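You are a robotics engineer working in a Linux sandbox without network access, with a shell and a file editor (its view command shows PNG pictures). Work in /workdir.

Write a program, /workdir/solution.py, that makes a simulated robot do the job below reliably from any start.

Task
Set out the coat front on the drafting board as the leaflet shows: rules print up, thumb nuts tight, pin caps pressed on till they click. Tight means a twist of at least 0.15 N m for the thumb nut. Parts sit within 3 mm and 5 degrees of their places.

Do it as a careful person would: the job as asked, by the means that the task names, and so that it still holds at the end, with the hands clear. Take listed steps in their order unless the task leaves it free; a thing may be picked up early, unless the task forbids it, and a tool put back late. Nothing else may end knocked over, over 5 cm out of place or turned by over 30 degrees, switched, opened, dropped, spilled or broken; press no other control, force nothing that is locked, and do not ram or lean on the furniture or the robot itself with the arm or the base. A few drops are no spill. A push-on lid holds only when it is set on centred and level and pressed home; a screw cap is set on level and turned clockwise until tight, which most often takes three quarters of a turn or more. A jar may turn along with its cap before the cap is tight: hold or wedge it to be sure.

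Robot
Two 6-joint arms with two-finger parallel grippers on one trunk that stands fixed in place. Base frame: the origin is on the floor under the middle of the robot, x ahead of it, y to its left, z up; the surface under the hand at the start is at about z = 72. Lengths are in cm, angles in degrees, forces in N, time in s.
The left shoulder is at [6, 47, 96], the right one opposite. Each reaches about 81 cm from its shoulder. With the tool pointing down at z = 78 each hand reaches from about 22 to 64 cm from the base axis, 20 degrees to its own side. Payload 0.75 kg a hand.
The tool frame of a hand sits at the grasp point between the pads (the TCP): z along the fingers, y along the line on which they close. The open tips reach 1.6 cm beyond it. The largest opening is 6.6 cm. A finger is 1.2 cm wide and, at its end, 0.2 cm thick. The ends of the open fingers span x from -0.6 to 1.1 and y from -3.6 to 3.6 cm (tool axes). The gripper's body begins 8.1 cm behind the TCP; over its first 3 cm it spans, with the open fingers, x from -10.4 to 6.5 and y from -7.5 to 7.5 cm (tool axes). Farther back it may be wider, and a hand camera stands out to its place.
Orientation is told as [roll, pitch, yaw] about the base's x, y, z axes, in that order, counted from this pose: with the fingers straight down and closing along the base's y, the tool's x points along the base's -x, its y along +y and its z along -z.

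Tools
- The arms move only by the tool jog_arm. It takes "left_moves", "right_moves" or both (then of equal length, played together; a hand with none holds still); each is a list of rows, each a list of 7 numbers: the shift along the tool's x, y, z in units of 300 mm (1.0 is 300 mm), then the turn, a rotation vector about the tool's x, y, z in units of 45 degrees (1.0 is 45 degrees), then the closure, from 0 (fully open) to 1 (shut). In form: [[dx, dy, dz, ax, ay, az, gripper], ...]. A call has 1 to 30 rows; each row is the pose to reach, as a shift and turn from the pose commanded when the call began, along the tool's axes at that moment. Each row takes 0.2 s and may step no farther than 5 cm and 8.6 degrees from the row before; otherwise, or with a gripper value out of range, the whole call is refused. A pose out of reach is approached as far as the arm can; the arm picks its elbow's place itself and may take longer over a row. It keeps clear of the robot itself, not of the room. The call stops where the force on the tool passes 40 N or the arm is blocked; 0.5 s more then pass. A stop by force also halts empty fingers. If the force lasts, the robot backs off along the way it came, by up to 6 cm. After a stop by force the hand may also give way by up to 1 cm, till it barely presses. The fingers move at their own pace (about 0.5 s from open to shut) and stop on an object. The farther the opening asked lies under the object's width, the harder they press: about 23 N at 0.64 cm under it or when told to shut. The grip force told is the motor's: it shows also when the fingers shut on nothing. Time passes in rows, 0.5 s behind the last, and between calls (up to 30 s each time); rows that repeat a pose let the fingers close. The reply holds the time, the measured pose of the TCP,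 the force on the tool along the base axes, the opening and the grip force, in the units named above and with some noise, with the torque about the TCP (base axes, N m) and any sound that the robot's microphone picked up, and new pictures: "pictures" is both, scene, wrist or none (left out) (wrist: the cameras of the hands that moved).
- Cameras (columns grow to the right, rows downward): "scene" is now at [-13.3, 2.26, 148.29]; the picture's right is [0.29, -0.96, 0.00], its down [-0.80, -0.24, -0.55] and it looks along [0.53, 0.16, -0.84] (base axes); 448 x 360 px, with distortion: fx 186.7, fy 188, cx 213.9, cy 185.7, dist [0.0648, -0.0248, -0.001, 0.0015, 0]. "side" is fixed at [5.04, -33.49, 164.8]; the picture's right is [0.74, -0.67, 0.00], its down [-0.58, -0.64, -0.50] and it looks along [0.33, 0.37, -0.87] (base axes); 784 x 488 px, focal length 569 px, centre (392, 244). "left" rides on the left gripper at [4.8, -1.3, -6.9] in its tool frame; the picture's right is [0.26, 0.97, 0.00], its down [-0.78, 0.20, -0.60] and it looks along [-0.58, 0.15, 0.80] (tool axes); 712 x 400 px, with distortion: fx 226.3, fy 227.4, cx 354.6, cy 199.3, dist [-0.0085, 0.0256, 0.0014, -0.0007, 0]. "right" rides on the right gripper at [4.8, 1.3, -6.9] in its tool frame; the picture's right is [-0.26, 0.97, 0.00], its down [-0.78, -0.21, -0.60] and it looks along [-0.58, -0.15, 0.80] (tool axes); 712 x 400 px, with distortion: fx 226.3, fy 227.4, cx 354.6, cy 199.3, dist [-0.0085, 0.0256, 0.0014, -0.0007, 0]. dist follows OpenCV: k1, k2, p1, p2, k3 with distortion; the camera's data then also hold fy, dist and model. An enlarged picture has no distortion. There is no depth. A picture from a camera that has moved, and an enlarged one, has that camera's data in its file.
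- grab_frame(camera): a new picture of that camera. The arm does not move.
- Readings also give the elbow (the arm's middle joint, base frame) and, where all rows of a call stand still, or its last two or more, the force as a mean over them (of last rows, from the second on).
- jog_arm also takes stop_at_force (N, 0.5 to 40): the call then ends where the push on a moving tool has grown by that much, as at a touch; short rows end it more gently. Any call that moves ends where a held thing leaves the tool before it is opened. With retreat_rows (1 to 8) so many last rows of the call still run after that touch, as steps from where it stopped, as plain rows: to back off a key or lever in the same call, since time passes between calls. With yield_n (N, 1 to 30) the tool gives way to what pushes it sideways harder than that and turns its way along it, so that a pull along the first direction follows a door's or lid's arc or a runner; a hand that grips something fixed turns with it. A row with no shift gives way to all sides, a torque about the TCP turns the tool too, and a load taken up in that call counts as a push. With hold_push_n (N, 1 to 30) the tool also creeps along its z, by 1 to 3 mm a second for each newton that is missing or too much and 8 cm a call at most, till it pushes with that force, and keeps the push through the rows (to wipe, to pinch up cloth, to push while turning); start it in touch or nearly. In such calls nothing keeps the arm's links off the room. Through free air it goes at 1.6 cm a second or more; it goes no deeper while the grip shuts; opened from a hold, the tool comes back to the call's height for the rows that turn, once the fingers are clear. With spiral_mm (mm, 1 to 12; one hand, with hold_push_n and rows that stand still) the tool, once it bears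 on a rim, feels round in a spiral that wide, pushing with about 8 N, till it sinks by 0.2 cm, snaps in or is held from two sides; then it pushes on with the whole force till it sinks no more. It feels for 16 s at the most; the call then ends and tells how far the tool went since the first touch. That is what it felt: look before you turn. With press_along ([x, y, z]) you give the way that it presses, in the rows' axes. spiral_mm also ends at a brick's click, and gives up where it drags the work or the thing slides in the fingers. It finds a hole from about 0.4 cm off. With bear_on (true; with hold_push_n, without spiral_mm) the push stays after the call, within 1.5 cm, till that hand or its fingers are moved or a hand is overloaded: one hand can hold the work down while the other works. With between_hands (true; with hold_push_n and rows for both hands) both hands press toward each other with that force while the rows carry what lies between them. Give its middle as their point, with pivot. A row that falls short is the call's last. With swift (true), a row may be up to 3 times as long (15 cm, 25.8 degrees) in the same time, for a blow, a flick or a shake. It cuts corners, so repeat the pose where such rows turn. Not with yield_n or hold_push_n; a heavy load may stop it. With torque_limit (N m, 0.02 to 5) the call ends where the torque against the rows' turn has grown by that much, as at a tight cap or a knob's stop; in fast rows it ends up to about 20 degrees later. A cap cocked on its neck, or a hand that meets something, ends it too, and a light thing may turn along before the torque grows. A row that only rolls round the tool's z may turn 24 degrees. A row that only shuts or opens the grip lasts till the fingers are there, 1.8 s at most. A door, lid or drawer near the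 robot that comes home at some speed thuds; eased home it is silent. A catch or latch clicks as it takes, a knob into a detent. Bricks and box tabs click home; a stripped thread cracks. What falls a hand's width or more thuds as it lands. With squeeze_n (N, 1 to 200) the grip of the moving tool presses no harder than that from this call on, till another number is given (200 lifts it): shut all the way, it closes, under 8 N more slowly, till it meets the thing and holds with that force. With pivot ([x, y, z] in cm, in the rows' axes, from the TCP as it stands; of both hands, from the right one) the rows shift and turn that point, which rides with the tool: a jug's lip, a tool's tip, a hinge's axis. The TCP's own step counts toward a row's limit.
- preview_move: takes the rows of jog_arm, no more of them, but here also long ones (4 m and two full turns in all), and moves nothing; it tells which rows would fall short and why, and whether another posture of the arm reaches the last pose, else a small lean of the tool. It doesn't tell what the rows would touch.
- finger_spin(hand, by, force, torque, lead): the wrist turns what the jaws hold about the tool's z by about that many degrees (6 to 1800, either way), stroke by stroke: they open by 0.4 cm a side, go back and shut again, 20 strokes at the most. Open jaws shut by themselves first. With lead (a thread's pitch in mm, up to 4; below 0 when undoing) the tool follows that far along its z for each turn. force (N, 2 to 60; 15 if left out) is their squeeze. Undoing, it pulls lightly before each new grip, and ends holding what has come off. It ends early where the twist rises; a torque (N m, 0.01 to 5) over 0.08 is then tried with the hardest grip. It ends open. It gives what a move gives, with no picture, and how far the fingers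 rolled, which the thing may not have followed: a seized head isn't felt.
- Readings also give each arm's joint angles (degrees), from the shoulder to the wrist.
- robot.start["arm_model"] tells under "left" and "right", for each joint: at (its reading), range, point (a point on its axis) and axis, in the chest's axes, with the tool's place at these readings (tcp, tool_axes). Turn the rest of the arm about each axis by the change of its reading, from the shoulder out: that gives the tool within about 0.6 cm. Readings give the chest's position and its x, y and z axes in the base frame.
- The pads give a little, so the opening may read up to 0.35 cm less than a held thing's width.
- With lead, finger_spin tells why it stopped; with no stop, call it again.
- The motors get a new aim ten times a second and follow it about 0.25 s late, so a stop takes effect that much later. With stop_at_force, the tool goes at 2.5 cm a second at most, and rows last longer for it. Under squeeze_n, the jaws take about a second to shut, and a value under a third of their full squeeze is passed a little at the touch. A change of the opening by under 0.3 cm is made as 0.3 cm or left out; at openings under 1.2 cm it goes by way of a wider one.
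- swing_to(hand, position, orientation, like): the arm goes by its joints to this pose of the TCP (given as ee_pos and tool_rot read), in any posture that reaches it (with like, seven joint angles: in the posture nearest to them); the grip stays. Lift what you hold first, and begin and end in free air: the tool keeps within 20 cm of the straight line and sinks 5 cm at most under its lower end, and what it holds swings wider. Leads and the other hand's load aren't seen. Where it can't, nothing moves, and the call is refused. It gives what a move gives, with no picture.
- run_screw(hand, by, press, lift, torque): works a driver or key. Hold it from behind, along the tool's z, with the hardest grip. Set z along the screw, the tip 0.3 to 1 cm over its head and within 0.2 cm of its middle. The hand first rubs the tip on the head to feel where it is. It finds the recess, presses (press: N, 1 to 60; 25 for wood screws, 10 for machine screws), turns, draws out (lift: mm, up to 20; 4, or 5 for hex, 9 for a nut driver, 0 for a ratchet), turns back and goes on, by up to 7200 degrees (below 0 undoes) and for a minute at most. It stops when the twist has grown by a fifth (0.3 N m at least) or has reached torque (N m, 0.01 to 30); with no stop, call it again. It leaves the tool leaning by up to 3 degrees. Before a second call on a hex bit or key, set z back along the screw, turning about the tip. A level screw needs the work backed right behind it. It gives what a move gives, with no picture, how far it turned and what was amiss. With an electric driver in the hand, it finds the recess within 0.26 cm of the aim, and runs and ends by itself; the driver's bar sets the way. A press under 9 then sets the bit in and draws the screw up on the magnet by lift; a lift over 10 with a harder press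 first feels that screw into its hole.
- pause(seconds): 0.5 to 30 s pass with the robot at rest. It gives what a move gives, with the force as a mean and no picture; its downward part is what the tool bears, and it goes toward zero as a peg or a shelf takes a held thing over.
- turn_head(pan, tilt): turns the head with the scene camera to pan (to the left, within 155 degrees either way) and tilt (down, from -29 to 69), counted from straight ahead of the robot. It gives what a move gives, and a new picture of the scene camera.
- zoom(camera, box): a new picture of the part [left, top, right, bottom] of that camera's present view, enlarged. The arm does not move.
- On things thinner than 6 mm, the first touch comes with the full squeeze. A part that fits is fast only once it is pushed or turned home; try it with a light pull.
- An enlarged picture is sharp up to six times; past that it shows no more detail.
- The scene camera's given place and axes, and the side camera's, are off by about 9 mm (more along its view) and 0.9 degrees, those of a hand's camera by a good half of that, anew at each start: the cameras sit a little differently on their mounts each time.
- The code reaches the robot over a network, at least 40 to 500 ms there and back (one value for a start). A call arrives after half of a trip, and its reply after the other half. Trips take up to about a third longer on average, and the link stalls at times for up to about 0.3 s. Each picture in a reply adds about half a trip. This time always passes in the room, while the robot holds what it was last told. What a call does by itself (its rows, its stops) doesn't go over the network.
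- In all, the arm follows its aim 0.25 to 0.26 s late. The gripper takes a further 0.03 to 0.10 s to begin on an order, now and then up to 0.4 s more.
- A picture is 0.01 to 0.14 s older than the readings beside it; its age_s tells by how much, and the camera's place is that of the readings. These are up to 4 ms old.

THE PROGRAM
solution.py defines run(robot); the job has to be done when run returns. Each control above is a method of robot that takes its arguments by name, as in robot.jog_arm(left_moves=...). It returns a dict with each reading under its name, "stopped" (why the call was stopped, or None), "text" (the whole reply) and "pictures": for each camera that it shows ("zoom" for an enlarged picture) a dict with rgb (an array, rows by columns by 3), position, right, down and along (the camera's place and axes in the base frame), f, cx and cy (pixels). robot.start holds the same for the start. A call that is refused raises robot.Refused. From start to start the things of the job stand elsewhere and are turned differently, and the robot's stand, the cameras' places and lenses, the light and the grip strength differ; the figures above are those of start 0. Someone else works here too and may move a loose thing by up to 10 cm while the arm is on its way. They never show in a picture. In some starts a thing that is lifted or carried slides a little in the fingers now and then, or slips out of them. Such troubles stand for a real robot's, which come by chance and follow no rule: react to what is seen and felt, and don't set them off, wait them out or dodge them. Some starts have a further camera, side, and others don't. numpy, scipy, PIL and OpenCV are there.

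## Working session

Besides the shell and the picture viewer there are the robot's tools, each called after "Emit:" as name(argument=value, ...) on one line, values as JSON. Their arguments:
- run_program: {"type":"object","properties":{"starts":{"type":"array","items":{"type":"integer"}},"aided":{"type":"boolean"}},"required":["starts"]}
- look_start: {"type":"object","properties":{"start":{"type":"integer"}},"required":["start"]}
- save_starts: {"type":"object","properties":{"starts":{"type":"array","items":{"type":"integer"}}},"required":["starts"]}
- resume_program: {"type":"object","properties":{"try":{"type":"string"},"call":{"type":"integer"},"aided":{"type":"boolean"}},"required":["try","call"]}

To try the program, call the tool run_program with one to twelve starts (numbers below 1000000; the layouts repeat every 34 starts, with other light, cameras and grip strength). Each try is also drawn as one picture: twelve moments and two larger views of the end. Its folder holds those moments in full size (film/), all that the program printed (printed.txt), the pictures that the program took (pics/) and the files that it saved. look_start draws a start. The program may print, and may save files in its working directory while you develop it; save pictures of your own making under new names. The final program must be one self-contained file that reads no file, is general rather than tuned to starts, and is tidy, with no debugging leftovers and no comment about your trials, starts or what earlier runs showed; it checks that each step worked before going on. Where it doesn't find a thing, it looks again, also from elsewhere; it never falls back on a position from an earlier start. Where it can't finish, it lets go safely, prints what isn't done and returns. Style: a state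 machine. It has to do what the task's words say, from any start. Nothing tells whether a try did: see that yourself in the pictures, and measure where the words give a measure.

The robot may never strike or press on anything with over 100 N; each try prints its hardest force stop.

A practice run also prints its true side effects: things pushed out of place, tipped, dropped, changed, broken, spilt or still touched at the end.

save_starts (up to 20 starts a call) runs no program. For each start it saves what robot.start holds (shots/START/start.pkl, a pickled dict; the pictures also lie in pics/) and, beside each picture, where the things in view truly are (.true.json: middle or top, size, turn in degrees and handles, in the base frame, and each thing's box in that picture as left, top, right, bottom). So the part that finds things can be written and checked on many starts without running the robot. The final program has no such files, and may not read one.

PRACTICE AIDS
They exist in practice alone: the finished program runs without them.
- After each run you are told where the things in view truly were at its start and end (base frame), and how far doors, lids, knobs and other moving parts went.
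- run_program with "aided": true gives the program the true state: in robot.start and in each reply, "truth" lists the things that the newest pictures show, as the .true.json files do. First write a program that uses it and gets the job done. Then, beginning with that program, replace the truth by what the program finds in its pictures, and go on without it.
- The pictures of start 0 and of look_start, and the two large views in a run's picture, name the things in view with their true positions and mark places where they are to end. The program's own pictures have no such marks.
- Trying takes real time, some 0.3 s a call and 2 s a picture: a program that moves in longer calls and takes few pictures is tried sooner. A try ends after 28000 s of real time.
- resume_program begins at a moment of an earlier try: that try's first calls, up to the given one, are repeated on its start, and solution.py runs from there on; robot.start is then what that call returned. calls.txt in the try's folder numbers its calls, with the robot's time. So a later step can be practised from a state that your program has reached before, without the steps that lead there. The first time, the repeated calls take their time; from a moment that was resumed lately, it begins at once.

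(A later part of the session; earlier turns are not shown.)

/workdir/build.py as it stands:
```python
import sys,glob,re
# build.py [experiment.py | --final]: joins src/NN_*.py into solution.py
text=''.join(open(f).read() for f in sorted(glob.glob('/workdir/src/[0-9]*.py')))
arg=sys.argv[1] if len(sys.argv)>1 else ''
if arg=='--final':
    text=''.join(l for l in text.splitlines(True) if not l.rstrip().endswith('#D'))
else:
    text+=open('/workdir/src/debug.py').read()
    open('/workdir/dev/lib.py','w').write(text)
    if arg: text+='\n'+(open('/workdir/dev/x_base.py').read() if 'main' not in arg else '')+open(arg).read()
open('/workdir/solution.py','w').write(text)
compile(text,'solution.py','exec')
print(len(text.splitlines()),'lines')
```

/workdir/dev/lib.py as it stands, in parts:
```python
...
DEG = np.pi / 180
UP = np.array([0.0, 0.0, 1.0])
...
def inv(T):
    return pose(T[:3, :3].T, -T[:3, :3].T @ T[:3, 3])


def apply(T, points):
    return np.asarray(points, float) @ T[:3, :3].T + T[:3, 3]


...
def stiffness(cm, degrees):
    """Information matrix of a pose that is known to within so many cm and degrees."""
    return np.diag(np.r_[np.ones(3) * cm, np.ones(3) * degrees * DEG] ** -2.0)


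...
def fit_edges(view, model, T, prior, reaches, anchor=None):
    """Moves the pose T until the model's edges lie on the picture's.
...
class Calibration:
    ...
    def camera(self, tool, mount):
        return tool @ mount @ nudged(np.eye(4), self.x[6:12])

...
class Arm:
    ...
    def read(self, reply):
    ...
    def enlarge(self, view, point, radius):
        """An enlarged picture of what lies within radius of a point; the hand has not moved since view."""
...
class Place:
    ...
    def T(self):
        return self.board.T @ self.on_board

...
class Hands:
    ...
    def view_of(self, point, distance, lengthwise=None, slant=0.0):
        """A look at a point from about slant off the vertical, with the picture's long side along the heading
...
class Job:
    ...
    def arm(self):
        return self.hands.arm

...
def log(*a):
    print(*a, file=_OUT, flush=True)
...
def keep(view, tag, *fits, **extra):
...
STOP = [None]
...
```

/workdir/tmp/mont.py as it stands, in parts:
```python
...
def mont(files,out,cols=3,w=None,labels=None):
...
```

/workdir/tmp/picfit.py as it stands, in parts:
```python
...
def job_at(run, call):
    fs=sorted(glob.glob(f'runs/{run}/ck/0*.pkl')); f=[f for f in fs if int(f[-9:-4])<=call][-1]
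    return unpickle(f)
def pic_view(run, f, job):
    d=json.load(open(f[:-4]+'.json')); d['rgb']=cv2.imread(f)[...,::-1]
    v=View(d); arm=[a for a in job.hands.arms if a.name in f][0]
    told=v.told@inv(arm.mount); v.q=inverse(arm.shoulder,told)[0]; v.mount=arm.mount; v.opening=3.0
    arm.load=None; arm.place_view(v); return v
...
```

```bash
cd /workdir && grep -n "pocket\|thumb nut\|!!" runs/037_start34/out.txt | grep -v "refit\|scan\|search\|examine\|SET_DOWN" | head -70 | cut -c1-150
```

```text
328:99 pocket rule locate 0.15 1.00 [ 45.63 -23.99  76.89] [-1.38 -6.67  0.93 -0.    0.04 -1.41]
330:!! SETBACK in LOCATE pocket rule -> CHOOSE
331:== checkpoint call 299 t 733.1 CHOOSE 4 pocket rule
333:100 pocket rule locate 0.98 1.00 [ 50.61 -21.44  73.55] [ 0.21 -0.04  0.16  0.   -1.2  -0.01]
334:== checkpoint call 300 t 735.8 PLAN 4 pocket rule
347:== checkpoint call 309 t 754.8 INSERT 4 pocket rule
367:  INSERT pocket rule 0 True shift 0 off 0.15 height 0.16 of 0.85 [0.11 0.16]
370:CHECK pocket rule 0.91 [0.93 0.2  0.67 0.96 0.48 1.08]
371:== checkpoint call 332 t 789.7 CHOOSE 5 pocket rule
384:!! SETBACK in PICK waist rule -> LOCATE
512:== checkpoint call 456 t 1035.3 PLAN 8 thumb nut
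522:!! MISHAP <run_path>.Slip: stopped in row 3 (right hand): the held thing left the tool; the commanded pose is now the measured one
523:!! SETBACK in PICK thumb nut -> RECOVER
525:== checkpoint call 471 t 1065.5 CHOOSE 8 thumb nut
526:== checkpoint call 471 t 1065.5 SEARCH 8 thumb nut
530:== checkpoint call 474 t 1070.9 CHOOSE 8 thumb nut
531:== checkpoint call 474 t 1070.9 PLAN 8 thumb nut
545:== checkpoint call 486 t 1098.2 INSERT 8 thumb nut
558:  INSERT thumb nut 0 True shift 0 off 0.03 height 0.61 of 0.72 [0.61]
559:== checkpoint call 499 t 1115.3 RUN_DOWN 8 thumb nut
609:== checkpoint call 595 t 1389.2 CHOOSE 8 thumb nut
610:== checkpoint call 595 t 1389.2 PLAN 8 thumb nut
623:== checkpoint call 608 t 1412.8 INSERT 8 thumb nut
636:  INSERT thumb nut 0 True shift 0 off 0.02 height 0.60 of 0.72 [0.6]
637:== checkpoint call 622 t 1430.8 RUN_DOWN 8 thumb nut
661:== checkpoint call 670 t 1598.8 CHOOSE 0 thumb nut
704:CHECK pocket rule 0.43 [ 1.41  1.58 -1.83  1.2  -0.5  -1.46]
705:== checkpoint call 712 t 1689.4 CHOOSE 5 pocket rule
718:== checkpoint call 715 t 1699.6 PLAN 8 thumb nut
739:== checkpoint call 740 t 1741.8 PLAN 8 thumb nut
750:== checkpoint call 757 t 1777.6 INSERT 8 thumb nut
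759:  INSERT thumb nut 0 True shift 0 off 0.08 height 0.67 of 0.72 [0.67]
760:== checkpoint call 767 t 1790.6 RUN_DOWN 8 thumb nut
786:== checkpoint call 817 t 1987.8 CHOOSE 8 thumb nut
787:== checkpoint call 817 t 1987.8 PLAN 8 thumb nut
814:== checkpoint call 846 t 2036.3 PLAN 8 thumb nut
827:== checkpoint call 864 t 2072.7 INSERT 8 thumb nut
837:  INSERT thumb nut 0 True shift 0 off 0.05 height 0.77 of 0.72 [0.77]
847:  INSERT thumb nut 1 True shift 0 off 0.06 height 0.54 of 0.72 [0.54]
848:== checkpoint call 885 t 2100.0 RUN_DOWN 8 thumb nut
872:== checkpoint call 930 t 2285.4 CHOOSE 8 thumb nut
874:== checkpoint call 930 t 2285.4 TIGHTEN 8 thumb nut
885:== checkpoint call 957 t 2340.3 CHOOSE 9 thumb nut
887:== checkpoint call 957 t 2340.3 TIGHTEN 9 thumb nut
896:== checkpoint call 976 t 2373.0 CHOOSE 10 thumb nut
898:== checkpoint call 976 t 2373.0 TIGHTEN 10 thumb nut
913:== checkpoint call 1009 t 2458.0 CHOOSE 11 thumb nut
915:== checkpoint call 1009 t 2458.0 TIGHTEN 11 thumb nut
936:== checkpoint call 1048 t 2557.5 CHOOSE 12 thumb nut
1262:!! SETBACK in INSERT button peg -> CARRY
1361:!! SETBACK in INSERT button peg -> CARRY
1460:!! SETBACK in INSERT button peg -> CARRY
1559:!! SETBACK in INSERT button peg -> CARRY
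1657:!! SETBACK in INSERT button peg -> CARRY
1762:!! SETBACK in INSERT button peg -> CARRY
1855:!! SETBACK in INSERT button peg -> CARRY
1949:!! SETBACK in INSERT button peg -> CARRY
```

```bash
cd /workdir && sed -n 268,298p src/80_job.py; cat tmp/nutstat.py; python3 tmp/nutstat.py 037
```

```text
    def screw(self, nut, down_to):
        """Turns a nut on its stud stroke by stroke, watching it sink, till it is down to a height or goes no farther.
        Gives its height then, and whether it goes no farther."""
        place, (arm, _, hold, target, _, sweep) = nut.place, nut.place.move
        height = lowest = nut.T[2, 3] - place.T[2, 3]
        unseen, due, idle, refusals, stuck, in_line = 0, 300 * DEG, 0, 0, False, arm.load is nut
        while True:
            if not in_line:
                self.approach(place.move, height)
            nut.T = T = raised(self.board.T @ target, height)
            if not arm.load:
                arm.settle(T @ hold, 0.12, 1.0, 3)
                if not self.take(nut, T @ hold):
                    break
            reach = 50 * DEG if refusals else max(height, 0) / PITCH + 60 * DEG
            angle, refusal = self.stroke(raised(T, -0.15 * (height > 0.5)), hold, min(sweep, reach))
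            refusals, unseen = refusals + refusal, unseen + angle
            nut.T, height = T @ flat(0, 0, -angle * PITCH, -angle), max(height - angle * PITCH, 0)
            if refusal or unseen > due or height <= down_to:
                fit = self.refit(arm.look(), NUT, nut.T, NUT.doubt(nut.T, 0.15, 0.3, 1.5))
                if fit.merit > 0.5:
                    height = fit.T[2, 3] - place.T[2, 3]
                lowest, idle, refusals = (height, 0, refusals * bool(refusal)) if height < lowest - 0.03 else (lowest, idle + unseen, refusals)
                unseen, due = 0, np.clip((height - max(down_to, 0)) / PITCH, 120 * DEG, (300 if idle else 900) * DEG)
                log('  sunk to %.2f mm, idle %.0f, merit %.2f' % (height * 10, idle / DEG, fit.merit), refusals)  #D
            stuck = refusals >= 1.5 or idle > 3 * np.pi
            if stuck or height <= down_to:
                break
            in_line = np.linalg.norm((inv(T) @ arm.tool @ inv(hold))[:3, 3]) < 0.6
            if in_line:
import re,sys,glob
for d in sorted(glob.glob('runs/%s_start*'%sys.argv[1]), key=lambda s:int(s.split('start')[1])):
    seq=[];mode=None;n=0;false=0;out=[]
    for l in open(d+'/out.txt'):
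        m=re.search(r'==.*(TIGHTEN|RUN_DOWN|CHOOSE)',l)
        if m:
            if mode=='TIGHTEN' and seq: out.append(' '.join(seq[-7:]))
            if mode=='RUN_DOWN': false+=sum('*' in s for s in seq); n+=sum('/' in s for s in seq)
            mode=m.group(1);seq=[]
        m=re.match(r'  stroke (-?\d+) of (\d+) (\S+)',l)
        if m: seq.append('%s/%s%s'%(m.group(1),m.group(2),'' if m.group(3) in('False','0.0','0') else '*' if m.group(3) in ('True','1.0','1') else '~'))
        m=re.match(r'  sunk to (\S+)',l)
        if m: seq.append('[%.1f]'%float(m.group(1)))
        if 'MISHAP' in l: seq.append('MISHAP')
    print(d[5:], 'run-down strokes',n,'refused',false)
    if len(sys.argv)>2:
        for o in out: print('    ',o)
037_start34 run-down strokes 50 refused 2
037_start38 run-down strokes 76 refused 0
037_start39 run-down strokes 104 refused 0
037_start42 run-down strokes 0 refused 0
037_start43 run-down strokes 86 refused 0
037_start46 run-down strokes 79 refused 0
037_start47 run-down strokes 0 refused 0
037_start54 run-down strokes 46 refused 0
037_start59 run-down strokes 67 refused 0
037_start61 run-down strokes 67 refused 0
037_start63 run-down strokes 48 refused 0
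037_start66 run-down strokes 85 refused 2
```

```bash
cd /workdir && sed -n '347,371p;559,718p' runs/037_start34/out.txt | grep -v "refit\|   board\|  shut\|  stroke [0-9]* of [0-9]* 0.0" | cut -c1-135; sed -n '872,936p' runs/037_start34/out.txt | grep "stroke\|sunk\|==" | cut -c1-120
```

```text
== checkpoint call 309 t 754.8 INSERT 4 pocket rule
    z 1.50 [-0.54 -0.68 -0.74] off 0.96 [-1.8 -2.7  3.2] 
    z 1.50 [ 1.25  0.58 -0.08] off 1.50 [-11.  -16.6   2.7] 
    z 1.50 [-0.67 -0.84 -4.51] off 1.20 [10.4 15.4 -4.7] 
    z 1.50 [-0.88  0.02 -1.21] off 0.90 [ 7.5  9.5 -5.9] 
    z 1.50 [-1.16 -0.53 -1.3 ] off 1.33 [ 8.5 13.6 -4.8] 
    z 1.50 [-0.91 -1.37 -1.13] off 1.74 [ -9.1 -11.3   0.7] 
    z 1.50 [1.4  0.48 2.45] off 1.52 [-10.8 -15.4   2.4] 
    z 1.50 [-0.43  0.22 -0.78] off 0.54 [3.  5.3 1.3] 
    z 1.20 [-0.05  0.67  1.8 ] off 1.12 [-11.4 -15.4   1.3] 
    z 0.90 [-0.27 -0.14 -1.32] off 0.36 [2.1 4.8 1. ] 
    z 0.60 [-0.56 -0.94 -0.62] off 1.16 [-4.2 -6.   2.3] 
    z 0.30 [-1.93 -0.83 -0.47] off 2.12 [-6.  -8.4  3.6] 
    z 0.30 [0.33 0.95 0.07] off 1.03 [-8.4 -9.7  2.4] 
    z -0.00 [0.27 0.46 1.58] off 0.60 [0.8 3.8 4. ] 
    z -0.30 [0.36 0.44 4.28] off 0.63 [-10.7 -14.    8.2] 
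  INSERT pocket rule 0 True shift 0 off 0.15 height 0.16 of 0.85 [0.11 0.16]
== CHECK call 330 t 783.8
CHECK pocket rule 0.91 [0.93 0.2  0.67 0.96 0.48 1.08]
== checkpoint call 332 t 789.7 CHOOSE 5 pocket rule
== checkpoint call 499 t 1115.3 RUN_DOWN 8 thumb nut
  sunk to 5.42 mm, idle 0, merit 0.92 0.0
  sunk to 3.25 mm, idle 0, merit 0.96 0.0
  sunk to 1.05 mm, idle 0, merit 0.92 0.0
== checkpoint call 595 t 1389.2 CHOOSE 8 thumb nut
== checkpoint call 595 t 1389.2 PLAN 8 thumb nut
plan right final [-12.5   6.5   1. ] tilts [0, 0] hold [0.33 0.   2.25] sweep 180 [0.71 0.01 0.7  0.  ]
== PICK call 595 t 1389.2
    r 0.66 [-0.19 -0.88  5.78] [-7.2 -5.6  4.6]
    r 0.33 [ 0.14 -0.7   2.79] [-6.1 -5.9  3.1]
    r 0.00 [0.41 0.3  0.22] [-5.5 -5.6  3.6]
    r 0.00 [ 0.81  0.16 -0.41] [ 1.9 -0.3  3.2]
  down [ 0.81  0.16 -0.41 -0.08 -0.17  0.09] [ 1.9 -0.3  3.2]
== CARRY call 606 t 1407.4
== checkpoint call 608 t 1412.8 INSERT 8 thumb nut
    z 1.00 [-0.07 -1.39 -0.58] off 1.39 [ 1.8  4.3 -4.6] 
    z 1.00 [-0.05 -1.26 -0.38] off 1.26 [ 0.4  0.4 -4. ] 
    z 1.00 [ 0.43  0.91 -0.29] off 1.01 [ 8.9 13.5 -4.5] 
    z 1.00 [-0.73  1.08  0.44] off 1.30 [ -8.1 -13.6   2.3] 
    z 1.00 [-0.26  0.11 -1.29] off 0.29 [ 8.4 15.7 -5.1] 
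    z 0.70 [0.11 0.24 1.43] off 0.26 [ -8.7 -13.4   2. ] 
    z 0.40 [0.15 0.28 2.13] off 0.32 [-4.2 -5.5  5.7] 
    z 0.10 [0.15 0.28 5.13] off 0.32 [-4.4 -6.6  8.4] 
  INSERT thumb nut 0 True shift 0 off 0.02 height 0.60 of 0.72 [0.6]
== checkpoint call 622 t 1430.8 RUN_DOWN 8 thumb nut
  sunk to 4.49 mm, idle 0, merit 0.89 0.0
  stroke 63 of 180 1.0 [-0.21  0.97  0.22] [-3.4 -2.6 -0.9] [0.2, -0.09, -0.37] 2.32 
  sunk to 2.15 mm, idle 0, merit 0.77 1.0
  stroke 21 of 50 1.0 [-1.45  0.61 -0.67] [-2.5 -5.3  0.9] [0.17, -0.01, -0.3] 2.3 
  sunk to 1.79 mm, idle 0, merit 0.95 2.0
== checkpoint call 670 t 1598.8 CHOOSE 0 thumb nut
== CHECK call 670 t 1598.8
CHECK long rule 0.41 [-0.41  1.04  1.34  0.26  0.96  0.08  1.41  0.83 -2.08  2.83  0.65 -4.76]
== checkpoint call 674 t 1611.7 CHOOSE 1 long rule
== CHECK call 674 t 1611.7
CHECK long rule 0.42 [0.13 0.59 1.49 0.14 0.59 1.61 0.16 0.59 1.8  0.19 0.58 2.04]
== checkpoint call 675 t 1614.4 PRESS 1 long rule
  press left tilt 5 [-1.25 -0.27 -1.5   0.24  0.25 -0.32] [-1.4  0.2  4.1]
   push 4 [-1.17 -0.19 -1.8   0.09  0.13 -0.43] [ 3.  -4.2  8.7] False
   push 4 [-1.18 -0.18 -1.81  0.02  0.2  -0.32] [ 0.8 -1.5 12.1] False
   push 3 [-1.18 -0.17 -1.71  0.02  0.2  -0.32] [-4.5  2.9 11.8] False
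== CHECK call 684 t 1631.3
CHECK long rule 0.47 [ 0.37 -0.6   0.35  0.26 -0.59  0.82  0.08 -0.58  1.62 -0.15 -0.56  2.61]
== checkpoint call 686 t 1636.0 PRESS 1 long rule
  press left tilt 5 [ 0.23 -0.17 -0.67 -0.17 -0.07  0.04] [-4.7  4.5  2.6]
   push 4 [ 0.62 -0.27 -1.77 -0.17 -0.07  0.04] [-5.7  5.5  5.1] False
   push 4 [ 0.64 -0.3  -1.95  0.08 -0.21  0.11] [-4.6  5.8  7.5] False
   push 3 [ 0.65 -0.3  -1.95  0.09 -0.21  0.01] [-0.9  1.7 11.2] False
== CHECK call 694 t 1651.0
CHECK long rule 0.44 [0.06 0.52 3.07 0.1  0.52 2.66 0.16 0.51 1.96 0.23 0.5  1.09]
== checkpoint call 696 t 1655.6 PRESS 1 long rule
  press left tilt 5 [-0.2   0.03 -0.23  0.   -0.04  0.16] [-2.6  3.9  3.6]
   push 4 [ 0.49  0.83 -2.53  0.01 -0.04 -0.14] [-1.6  1.3  4. ] False
   push 4 [ 0.59  0.94 -2.64  0.03  0.06 -0.24] [-6.9  8.6  7.8] False
   push 3 [ 0.59  0.93 -2.63  0.01 -0.04 -0.14] [-3.5  4.6  9.4] False
== CHECK call 707 t 1673.8
CHECK long rule 0.42 [0.24 0.46 1.26 0.22 0.47 1.45 0.2  0.47 1.77 0.16 0.47 2.17]
== checkpoint call 709 t 1677.5 CHOOSE 2 long rule
== CHECK call 709 t 1677.5
CHECK chest rule 0.58 [-0.4  -1.12  0.77 -0.33 -0.54 -1.22]
== checkpoint call 710 t 1682.4 CHOOSE 3 chest rule
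== CHECK call 710 t 1682.4
CHECK top rule 0.70 [-0.13 -0.42  0.35 -0.11 -0.26 -0.16 -0.09 -0.07 -0.73]
== checkpoint call 711 t 1685.2 CHOOSE 4 top rule
== CHECK call 711 t 1685.2
CHECK pocket rule 0.43 [ 1.41  1.58 -1.83  1.2  -0.5  -1.46]
== checkpoint call 712 t 1689.4 CHOOSE 5 pocket rule
== CHECK call 712 t 1689.4
CHECK waist rule 0.77 [-0.46 -0.54 -0.39 -0.51 -1.05 -1.44]
== checkpoint call 713 t 1691.9 CHOOSE 6 waist rule
== CHECK call 713 t 1691.9
CHECK lapel rule 0.91 [-0.34  0.45 -0.48 -0.5   0.42 -0.52]
== checkpoint call 714 t 1696.6 CHOOSE 7 lapel rule
== CHECK call 714 t 1696.6
CHECK armhole template 0.96 [-0.08 -0.12 -0.84  0.62 -0.19  0.05]
== checkpoint call 715 t 1699.6 CHOOSE 8 armhole template
== checkpoint call 715 t 1699.6 PLAN 8 thumb nut
== checkpoint call 930 t 2285.4 CHOOSE 8 thumb nut
== CHECK call 930 t 2285.4
== checkpoint call 930 t 2285.4 TIGHTEN 8 thumb nut
  stroke 90 of 90 0.0 [-0.79  0.76 -1.1 ] [-13.1 -17.4   3.4] [0.08, -0.22, 0.28] 2.3 
  stroke 13 of 90 1.0 [-0.27 -0.07  0.88] [-11.9 -12.5  -0.4] [0.13, -0.07, -0.27] 2.3 
  sunk to 0.55 mm, idle 0, merit 0.89 1.0
  stroke 15 of 50 1.0 [-0.83 -0.08 -0.  ] [-11.7 -12.    0.2] [0.04, 0.01, -0.2] 2.3 
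  sunk to 0.55 mm, idle 15, merit 0.93 2.0
== checkpoint call 957 t 2340.3 CHOOSE 9 thumb nut
== CHECK call 957 t 2340.3
== checkpoint call 957 t 2340.3 TIGHTEN 9 thumb nut
  stroke 22 of 180 1.0 [-0.38  0.34  0.41] [-1.  -1.1  0.3] [0.07, -0.13, -0.55] 2.32 
  sunk to 1.75 mm, idle 22, merit 0.97 1.0
  stroke 28 of 50 1.0 [ 3.34 -1.74  0.25] [3.1 6.2 1.7] [-0.18, 0.1, -0.15] 2.32 
  sunk to 2.24 mm, idle 50, merit 0.92 2.0
== checkpoint call 976 t 2373.0 CHOOSE 10 thumb nut
== CHECK call 976 t 2373.0
== checkpoint call 976 t 2373.0 TIGHTEN 10 thumb nut
  stroke 180 of 180 0.0 [-1.91  0.84 -1.61] [-0.1 -0.2 -8.1] [-0.25, -0.4, 0.14] 2.3 
  stroke 180 of 180 0.0 [-2.6   0.83 -1.11] [11.7 -5.8  0.6] [0.16, 0.01, 0.19] 2.3 
  sunk to 0.36 mm, idle 0, merit 0.92 0.0
  stroke 27 of 180 1.0 [ 0.55  0.44 -0.28] [ 8.1 -2.9  1.7] [0.04, 0.29, -0.35] 2.3 
  sunk to 0.69 mm, idle 27, merit 0.80 1.0
  stroke 37 of 50 1.0 [ 2.87 -1.91  0.42] [ 3.8 -0.2  0.9] [0.01, -0.11, -0.2] 2.32 
  sunk to 0.56 mm, idle 63, merit 0.90 2.0
== checkpoint call 1009 t 2458.0 CHOOSE 11 thumb nut
== CHECK call 1009 t 2458.0
== checkpoint call 1009 t 2458.0 TIGHTEN 11 thumb nut
  stroke 180 of 180 0.0 [-1.12  1.35 -1.55] [ 6.3 -5.2 -8.9] [0.03, -0.22, 0.13] 2.32 
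  stroke 180 of 180 0.0 [-1.9   1.02 -0.47] [ 5.2 -3.5 -4.3] [0.01, -0.22, 0.15] 2.3 
  sunk to 0.11 mm, idle 0, merit 0.92 0.0
  stroke 97 of 98 0.0 [-0.9  -0.39  0.69] [-0.5  0.6  6.3] [0.27, 0.12, 0.19] 2.3 
  stroke 60 of 60 0.0 [-0.47  0.41  0.  ] [-7.6  5.4  4.2] [-0.16, -0.16, 0.13] 2.32 
  sunk to -0.14 mm, idle 157, merit 0.93 0.0
  stroke 58 of 60 1.0 [ 0.26 -0.38  0.02] [ 2.2 -1.5  2.6] [0.03, 0.22, -0.22] 2.3 
  sunk to -0.19 mm, idle 215, merit 0.92 1.0
  stroke 14 of 50 1.0 [ 0.74  0.59 -0.41] [ 2.5 -1.6  2.6] [0.04, 0.22, -0.31] 2.3 
  sunk to -0.69 mm, idle 0, merit 0.93 2.0
== checkpoint call 1048 t 2557.5 CHOOSE 12 thumb nut
```

```bash
cd /workdir && sed -n '637,706p;885,896p' runs/037_start34/out.txt | grep "refit" | cut -c1-100; ls runs/037_start34/pics | wc -l; ls runs/037_start34/pics | sort -n | awk -F_ '$1>=330 && $1<=720' | tr '\n' ' '
```

```text
142 thumb nut refit 0.89 1.00 [-0.42  0.08 -0.51  0.19 -0.    7.36]
143 thumb nut refit 0.77 1.00 [-0.24  0.03  0.33 -0.13 -0.12  8.17]
144 thumb nut refit 0.95 1.00 [-0.39  0.33 -0.31  0.01 -0.22 23.71]
145 long rule refit 0.41 1.00 [ 1.21  0.85 -1.71 -1.34  0.13 -0.72]
146 long rule refit 0.42 1.00 [ 0.16  0.59  1.77  0.12 -0.01 -0.01]
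147 long rule refit 0.47 1.00 [ 0.11 -0.58  1.48  0.5  -0.05  0.12]
148 long rule refit 0.44 1.00 [ 0.15  0.51  2.08 -0.43  0.04 -0.04]
149 long rule refit 0.42 1.00 [ 0.2   0.47  1.72  0.2  -0.02  0.02]
150 chest rule refit 0.58 1.00 [-0.36 -0.83 -0.23 -0.08 -0.87 -0.26]
151 top rule refit 0.70 1.00 [-0.11 -0.25 -0.19 -0.04 -0.48 -0.16]
152 pocket rule refit 0.43 1.00 [ 1.31  0.54 -1.65 -0.01 -0.16 -0.92]
178 thumb nut refit 0.97 1.00 [-0.43  0.24  0.02  0.05 -0.11 -7.81]
179 thumb nut refit 0.92 1.00 [-0.19  0.05  0.58 -0.05 -0.03 -4.12]
1214
336_left.json 336_left.png 340_left.json 340_left.png 344_right.json 344_right.png 345_right.json 345_right.png 346_right.json 346_right.png 355_right.json 355_right.png 358_right.json 358_right.png 374_right.json 374_right.png 378_right.json 378_right.png 380_right.json 380_right.png 381_right.json 381_right.png 392_right.json 392_right.png 393_right.json 393_right.png 402_right.json 402_right.png 404_right.json 404_right.png 418_right.json 418_right.png 422_right.json 422_right.png 428_left.json 428_left.png 429_left.json 429_left.png 438_left.json 438_left.png 441_left.json 441_left.png 453_left.json 453_left.png 457_left.json 457_left.png 461_right.json 461_right.png 462_right.json 462_right.png 469_right.json 469_right.png 476_right.json 476_right.png 482_left.json 482_left.png 488_left.json 488_left.png 490_left.json 490_left.png 504_left.json 504_left.png 508_left.json 508_left.png 512_right.json 512_right.png 513_zoom.json 513_zoom.png 525_right.json 525_right.png 526_zoom.json 526_zoom.png 527_right.json 527_right.png 529_zoom.json 529_zoom.png 538_right.json 538_right.png 539_zoom.json 539_zoom.png 541_right.json 541_right.png 542_zoom.json 542_zoom.png 551_right.json 551_right.png 552_zoom.json 552_zoom.png 569_right.json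 569_right.png 570_zoom.json 570_zoom.png 614_right.json 614_right.png 615_zoom.json 615_zoom.png 649_right.json 649_right.png 650_zoom.json 650_zoom.png 653_right.json 653_right.png 654_zoom.json 654_zoom.png 665_right.json 665_right.png 666_zoom.json 666_zoom.png 669_right.json 669_right.png 670_zoom.json 670_zoom.png 679_right.json 679_right.png 680_zoom.json 680_zoom.png 690_right.json 690_right.png 691_zoom.json 691_zoom.png 718_right.json 718_right.png 719_zoom.json 719_zoom.png 
```

```bash
cd /workdir && cat tmp/mont.py; python3 - <<'E'
import sys; sys.path[:0]=['tmp']
from mont import mont
import cv2
fs=['402_right','570_zoom','670_zoom','679_right','680_zoom','691_zoom','718_right','719_zoom']
mont([cv2.imread('runs/037_start34/pics/%s.png'%f) for f in fs],'tmp/m1.png',2,760,fs)
E
sed -n 1,4p runs/037_start34/calls.txt; sed -n 678,682p runs/037_start34/calls.txt | cut -c1-150
```

```text
import sys,cv2,numpy as np
def mont(files,out,cols=3,w=None,labels=None):
    ims=[cv2.imread(f) if isinstance(f,str) else f for f in files]
    if w: ims=[cv2.resize(i,(w,int(i.shape[0]*w/i.shape[1])),interpolation=cv2.INTER_AREA if i.shape[1]>w else cv2.INTER_CUBIC) for i in ims]
    H=max(i.shape[0] for i in ims);W=max(i.shape[1] for i in ims)
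    rows=(len(ims)+cols-1)//cols
    M=np.zeros((rows*H,cols*W,3),np.uint8)
    for k,i in enumerate(ims):
        i=i.copy()
        if labels: cv2.putText(i,str(labels[k]),(4,16),0,0.55,(0,0,0),3);cv2.putText(i,str(labels[k]),(4,16),0,0.55,(0,255,255),1)
        M[k//cols*H:k//cols*H+i.shape[0],k%cols*W:k%cols*W+i.shape[1]]=i
    cv2.imwrite(out,M)
if __name__=='__main__':
    out=sys.argv[1];cols=int(sys.argv[2]);w=int(sys.argv[3]);fs=sys.argv[4:]
    mont(fs,out,cols,w or None,[f[-28:] for f in fs])
1 2.5 s swing_to
2 4.7 s swing_to
3 6.3 s turn_head
4 7.1 s zoom
678 1622.0 s jog_arm
679 1623.4 s jog_arm
680 1625.0 s jog_arm
681 1626.6 s jog_arm
682 1628.3 s jog_arm
```

View /workdir/tmp/m1.png

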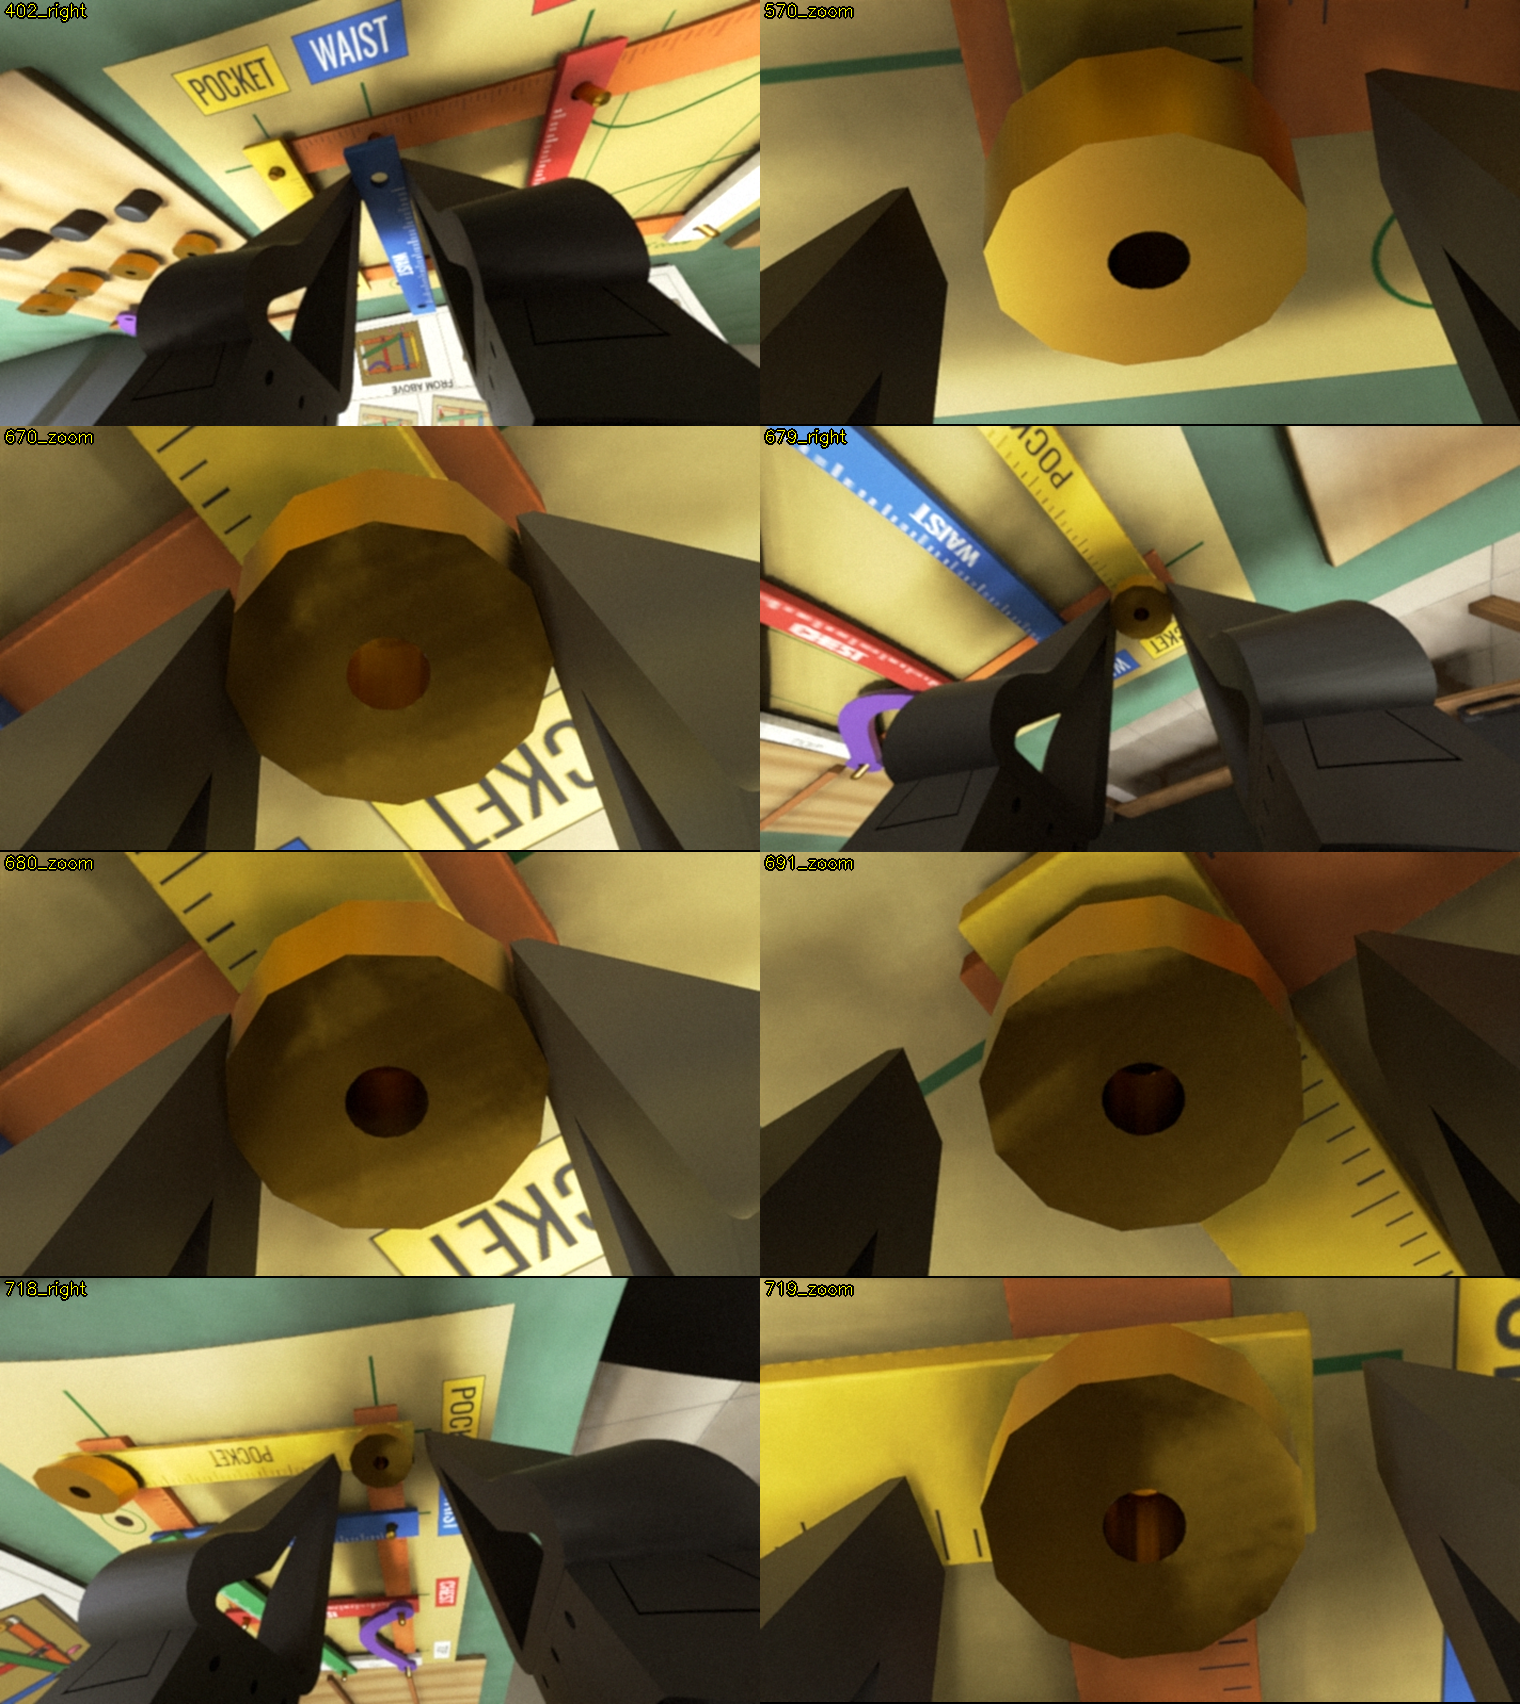

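```bash
cd /workdir && cat > tmp/pf2.py <<'E'
import sys; sys.path[:0]=['tmp']
from picfit import *
run=sys.argv[1]; job=job_at(run,int(sys.argv[4])); 
for f in sorted(glob.glob(f'runs/{run}/pics/*_left.png')+glob.glob(f'runs/{run}/pics/*_right.png'), key=lambda f:int(os.path.basename(f).split('_')[0])):
    n=int(os.path.basename(f).split('_')[0])
    if not int(sys.argv[2])<=n<=int(sys.argv[3]): continue
    v=pic_view(run,f,job)
    b=fit_edges(v,job.board,job.board.T,stiffness(.5,1),(6,3,2)); v.camera=job.board.T@inv(b.T)@v.camera; v.tool=job.board.T@inv(b.T)@v.tool
    out=''
    for th in [t for t in job.things if t.shape.name==sys.argv[5] and t.place]:
        fit=th.shape.fit(v,th.T,stiffness(.1,3),(6,3,2))
        if fit.seen and fit.in_sight>.5 and fit.merit>.5:
            L=inv(job.board.T)@fit.T
            out+=' | %.2f %.2f %s y %s roll %.1f'%(fit.merit,fit.in_sight,(apply(fit.T,th.shape.holes)-apply(th.T,th.shape.holes))[:,2]*10, apply(L,th.shape.holes)[[0,-1],1].round(), np.degrees(fit.T[2,1]))
    if out: print(os.path.basename(f),b.agreeing,'d %.0f'%np.linalg.norm(v.camera[:3,3]-th.middle),out)
E
python3 tmp/pf2.py 037_start34 370 1300 456 "pocket rule"
```

```text
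374_right.png 99 d 12  | 0.87 0.94 [0.11 1.88] y [ 6. -7.] roll 0.2
378_right.png 157 d 18  | 0.93 1.00 [0.08 1.28] y [ 6. -7.] roll 0.0
665_right.png 136 d 13  | 0.58 0.52 [-0.83  0.26] y [ 6. -7.] roll -0.8
669_right.png 110 d 12  | 0.50 0.53 [ 1.78 -1.78] y [ 6. -7.] roll -1.4
837_left.png 220 d 33  | 0.66 0.88 [ 1.08 -1.01] y [ 7. -6.] roll -0.9
868_left.png 227 d 33  | 0.70 0.89 [-0.02 -0.01] y [ 7. -6.] roll -0.9
878_left.png 230 d 33  | 0.64 0.87 [ 0.99 -0.87] y [ 7. -6.] roll -0.9
1059_left.png 217 d 32  | 0.53 0.86 [ 0.63 -1.  ] y [ 7. -6.] roll -0.4
```

```bash
cd /workdir && ls runs/037_start34 runs/037_start34/film; grep -n "heard\|sound" runs/037_start34/text.txt | sort -t: -k2 | cut -c1-200 | head -20; python3 - <<'E'
import re
t=open('/workdir/runs/037_start34/text.txt').read().split('\n#')
for b in t:
    n=int(re.match(r'#?(\d+)',b).group(1))
    if n in (660,661,662,663,664,665,666): print(b[:420].replace('\n',' | '),'\n')
E
```

```text
runs/037_start34:
calls.txt
ck
film
film.png
moves.pkl
out.txt
pics
printed.txt
solution.py
text.txt
v

runs/037_start34/film:
00_0s.png
01_89s.png
02_211s.png
03_413s.png
04_790s.png
05_1078s.png
06_1486s.png
07_2029s.png
08_2782s.png
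09_3249s.png
10_3792s.png
11_4297s.png
22880:heard: snap
24027:heard: snap
24857:heard: snap
25863:heard: snap
27032:heard: snap
660 jog_arm {'right_moves': (9, [-0.0029, 0.0158, -0.0191, 0.0105, -0.0154, -1.4154, 0.4091])} | time: 1583.9 | left_ee_pos: [30.18, 50.14, 99.78] | left_tool_rot: [-2.1, 1.3, 2.6] | left_contact_force: [-0.3, -0.4, 0.7] | left_ft_torque: [0.0, 0.01, 0.01] | left_opening: 6.61 | left_grasp_force: 0.1 | left_joint angles: [-9.0, -19.5, 0.0, 122.1, 2.0, 78.9, -6.8] | left_elbow: [1.69, 46.3, 126.28] | right_ee_pos: [34.21, 0.12, 77.04] | ri 

661 jog_arm {'right_moves': (1, [0.0179, 0.0019, -0.0074, -0.0003, 0.0007, 0.0475, 0.4091])} | time: 1585.1 | left_ee_pos: [30.18, 50.14, 99.78] | left_tool_rot: [-2.1, 1.3, 2.6] | left_contact_force: [0.2, 0.4, -0.2] | left_ft_torque: [0.01, 0.01, 0.03] | left_opening: 6.61 | left_grasp_force: 0.1 | left_joint angles: [-9.0, -19.5, 0.0, 122.1, 2.0, 78.9, -6.8] | left_elbow: [1.69, 46.3, 126.28] | right_ee_pos: [34.2, 0.05, 77.28] | right 

662 jog_arm {'right_moves': (1, [-0.0003, 0.0054, 0.041, -0.0225, -0.0016, 0.0039, 0.4091])} | time: 1586.4 | left_ee_pos: [30.18, 50.14, 99.78] | left_tool_rot: [-2.1, 1.3, 2.6] | left_contact_force: [0.4, 0.5, 0.2] | left_ft_torque: [-0.03, 0.02, -0.01] | left_opening: 6.61 | left_grasp_force: 0.0 | left_joint angles: [-9.0, -19.5, 0.0, 122.1, 2.0, 78.9, -6.8] | left_elbow: [1.69, 46.3, 126.28] | right_ee_pos: [34.25, -0.01, 77.24] | ri 

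663 jog_arm {'right_moves': (1, [0.001, -0.0026, -0.0012, 0.0025, 0.0003, -0.0165, 0.4091])} | time: 1587.7 | left_ee_pos: [30.18, 50.14, 99.78] | left_tool_rot: [-2.1, 1.3, 2.6] | left_contact_force: [-0.6, 0.1, 0.9] | left_ft_torque: [-0.01, -0.01, -0.05] | left_opening: 6.61 | left_grasp_force: 0.1 | left_joint angles: [-9.0, -19.5, 0.0, 122.1, 2.0, 78.9, -6.8] | left_elbow: [1.69, 46.3, 126.28] | right_ee_pos: [34.37, 0.04, 77.22] | r 

664 jog_arm {'right_moves': (2, [0.0, 0.0, 0.0, 0.0, 0.0, 0.0, 1.0])} | time: 1589.3 | left_ee_pos: [30.18, 50.14, 99.78] | left_tool_rot: [-2.1, 1.3, 2.6] | left_contact_force: [0.2, -0.9, 0.7] | left_mean force: [0.12, -0.06, -0.16] | left_ft_torque: [-0.03, 0.02, 0.0] | left_opening: 6.61 | left_grasp_force: 0.0 | left_joint angles: [-9.0, -19.5, 0.0, 122.1, 2.0, 78.9, -6.8] | left_elbow: [1.69, 46.3, 126.28] | right_ee_pos: [34.42, 0. 

665 jog_arm {'right_moves': (7, [-0.0143, -0.0069, -0.0009, -0.0012, 0.0038, 1.1182, 1.0]), 'torque_limit': 0.18} | time: 1591.7 | left_ee_pos: [30.18, 50.14, 99.78] | left_tool_rot: [-2.1, 1.3, 2.6] | left_contact_force: [-0.1, 0.2, -0.1] | left_ft_torque: [0.04, -0.02, 0.03] | left_opening: 6.61 | left_grasp_force: 0.1 | left_joint angles: [-9.0, -19.5, 0.0, 122.1, 2.0, 78.9, -6.8] | left_elbow: [1.69, 46.3, 126.28] | right_ee_pos: [3 

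666 jog_arm {'right_moves': (2, [0.0, 0.0, 0.0, 0.0, 0.0, 0.0, 0.4091])} | time: 1593.3 | left_ee_pos: [30.18, 50.14, 99.78] | left_tool_rot: [-2.1, 1.3, 2.6] | left_contact_force: [0.1, 0.1, -0.6] | left_mean force: [0.02, 0.09, -0.03] | left_ft_torque: [-0.01, 0.0, 0.0] | left_opening: 6.61 | left_grasp_force: 0.1 | left_joint angles: [-9.0, -19.5, 0.0, 122.1, 2.0, 78.9, -6.8] | left_elbow: [1.69, 46.3, 126.28] | right_ee_pos: [34.5, 0. 
```

```bash
cd /workdir && cat > dev/d_main.py <<'E'
def _hook(job):
    nut = job.thing
    H = job.hands
    for k, (slant, d) in enumerate(((55, 13), (55, 13), (50, 12))):
        v = H.view_of(nut.T[:3, 3] - 0.3 * UP, d, slant=slant * DEG)
        log(keep(v, 'side'), keep(H.arm.enlarge(v, nut.T[:3, 3], 2.5), 'sidez'))
    return True
STOP[0] = _hook
E
python3 build.py dev/d_main.py
```

```text
2223 lines
```

Emit:
resume_program(try="037_start34", call=670)

```text
start 34: the program ran to its end; ended at 1618 s after 9 calls; force stops 0; side effects: none; picture: runs/038_start34/film.png
truly, at the start (base frame, cm): drafting board middle [42.4, 11.6, 74.2], turned 85.0 degrees; long drafting rule middle [44.4, 51.7, 73.8], turned -2.0 degrees; long drafting rule middle [44.2, 46.5, 73.8], turned -2.0 degrees; top line rule middle [43.8, 36.1, 73.8], turned -2.0 degrees; chest line rule middle [51.0, -16.0, 73.8], turned 0.0 degrees; waist line rule middle [51.0, -11.0, 73.8], turned 0.0 degrees; pocket line rule middle [51.0, -21.0, 73.8], turned 0.0 degrees; lapel rule middle [44.0, 41.3, 73.8], turned -2.0 degrees; armhole template middle [51.6, -28.1, 73.8], turned 0.0 degrees; button peg middle [30.1, -31.7, 74.3], turned 168.0 degrees; button peg middle [27.5, -17.6, 73.5], turned 36.0 degrees; thumb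 nut middle [39.5, -11.5, 73.5], turned 90.0 degrees; thumb nut middle [39.5, -17.5, 73.5], turned 90.0 degrees; thumb nut middle [39.5, -23.5, 73.5], turned 90.0 degrees; thumb nut middle [40.9, -28.7, 73.5], turned -175.0 degrees; pin cap middle [34.8, -10.9, 73.6], turned 90.0 degrees
truly, at the end (base frame, cm): drafting board middle [42.3, 11.5, 74.2], turned 84.0 degrees; long drafting rule middle [36.0, 12.6, 74.2], turned 84.0 degrees; long drafting rule middle [48.9, 11.3, 74.2], turned 84.0 degrees; top line rule middle [43.7, 24.9, 74.7], turned 175.0 degrees; chest line rule middle [42.6, 13.6, 74.7], turned 174.0 degrees; waist line rule middle [41.6, 4.4, 74.7], turned -6.0 degrees; pocket line rule middle [41.2, -0.9, 74.9], turned -6.0 degrees; lapel rule middle [46.1, 14.4, 75.2], turned -79.0 degrees; armhole template middle [38.2, 19.8, 75.2], turned 84.0 degrees; button peg middle [30.1, -31.7, 74.3], turned 168.0 degrees; button peg middle [27.5, -17.6, 73.5], turned 36.0 degrees; thumb nut middle [47.6, -1.5, 75.8], turned -19.0 degrees; thumb nut middle [34.6, -0.3, 76.0], turned -22.0 degrees; thumb nut middle [39.5, -23.5, 73.5], turned 90.0 degrees; thumb nut middle [40.9, -28.7, 73.5], turned -175.0 degrees; pin cap middle [34.8, -10.9, 73.6], turned 90.0 degrees
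Not done: 2 x long rule, 1 x chest rule, 1 x top rule, 1 x pocket rule, 1 x waist rule, 1 x lapel rule, 1 x armhole template, 4 x thumb nut, 5 x pin cap, 2 x button peg
```

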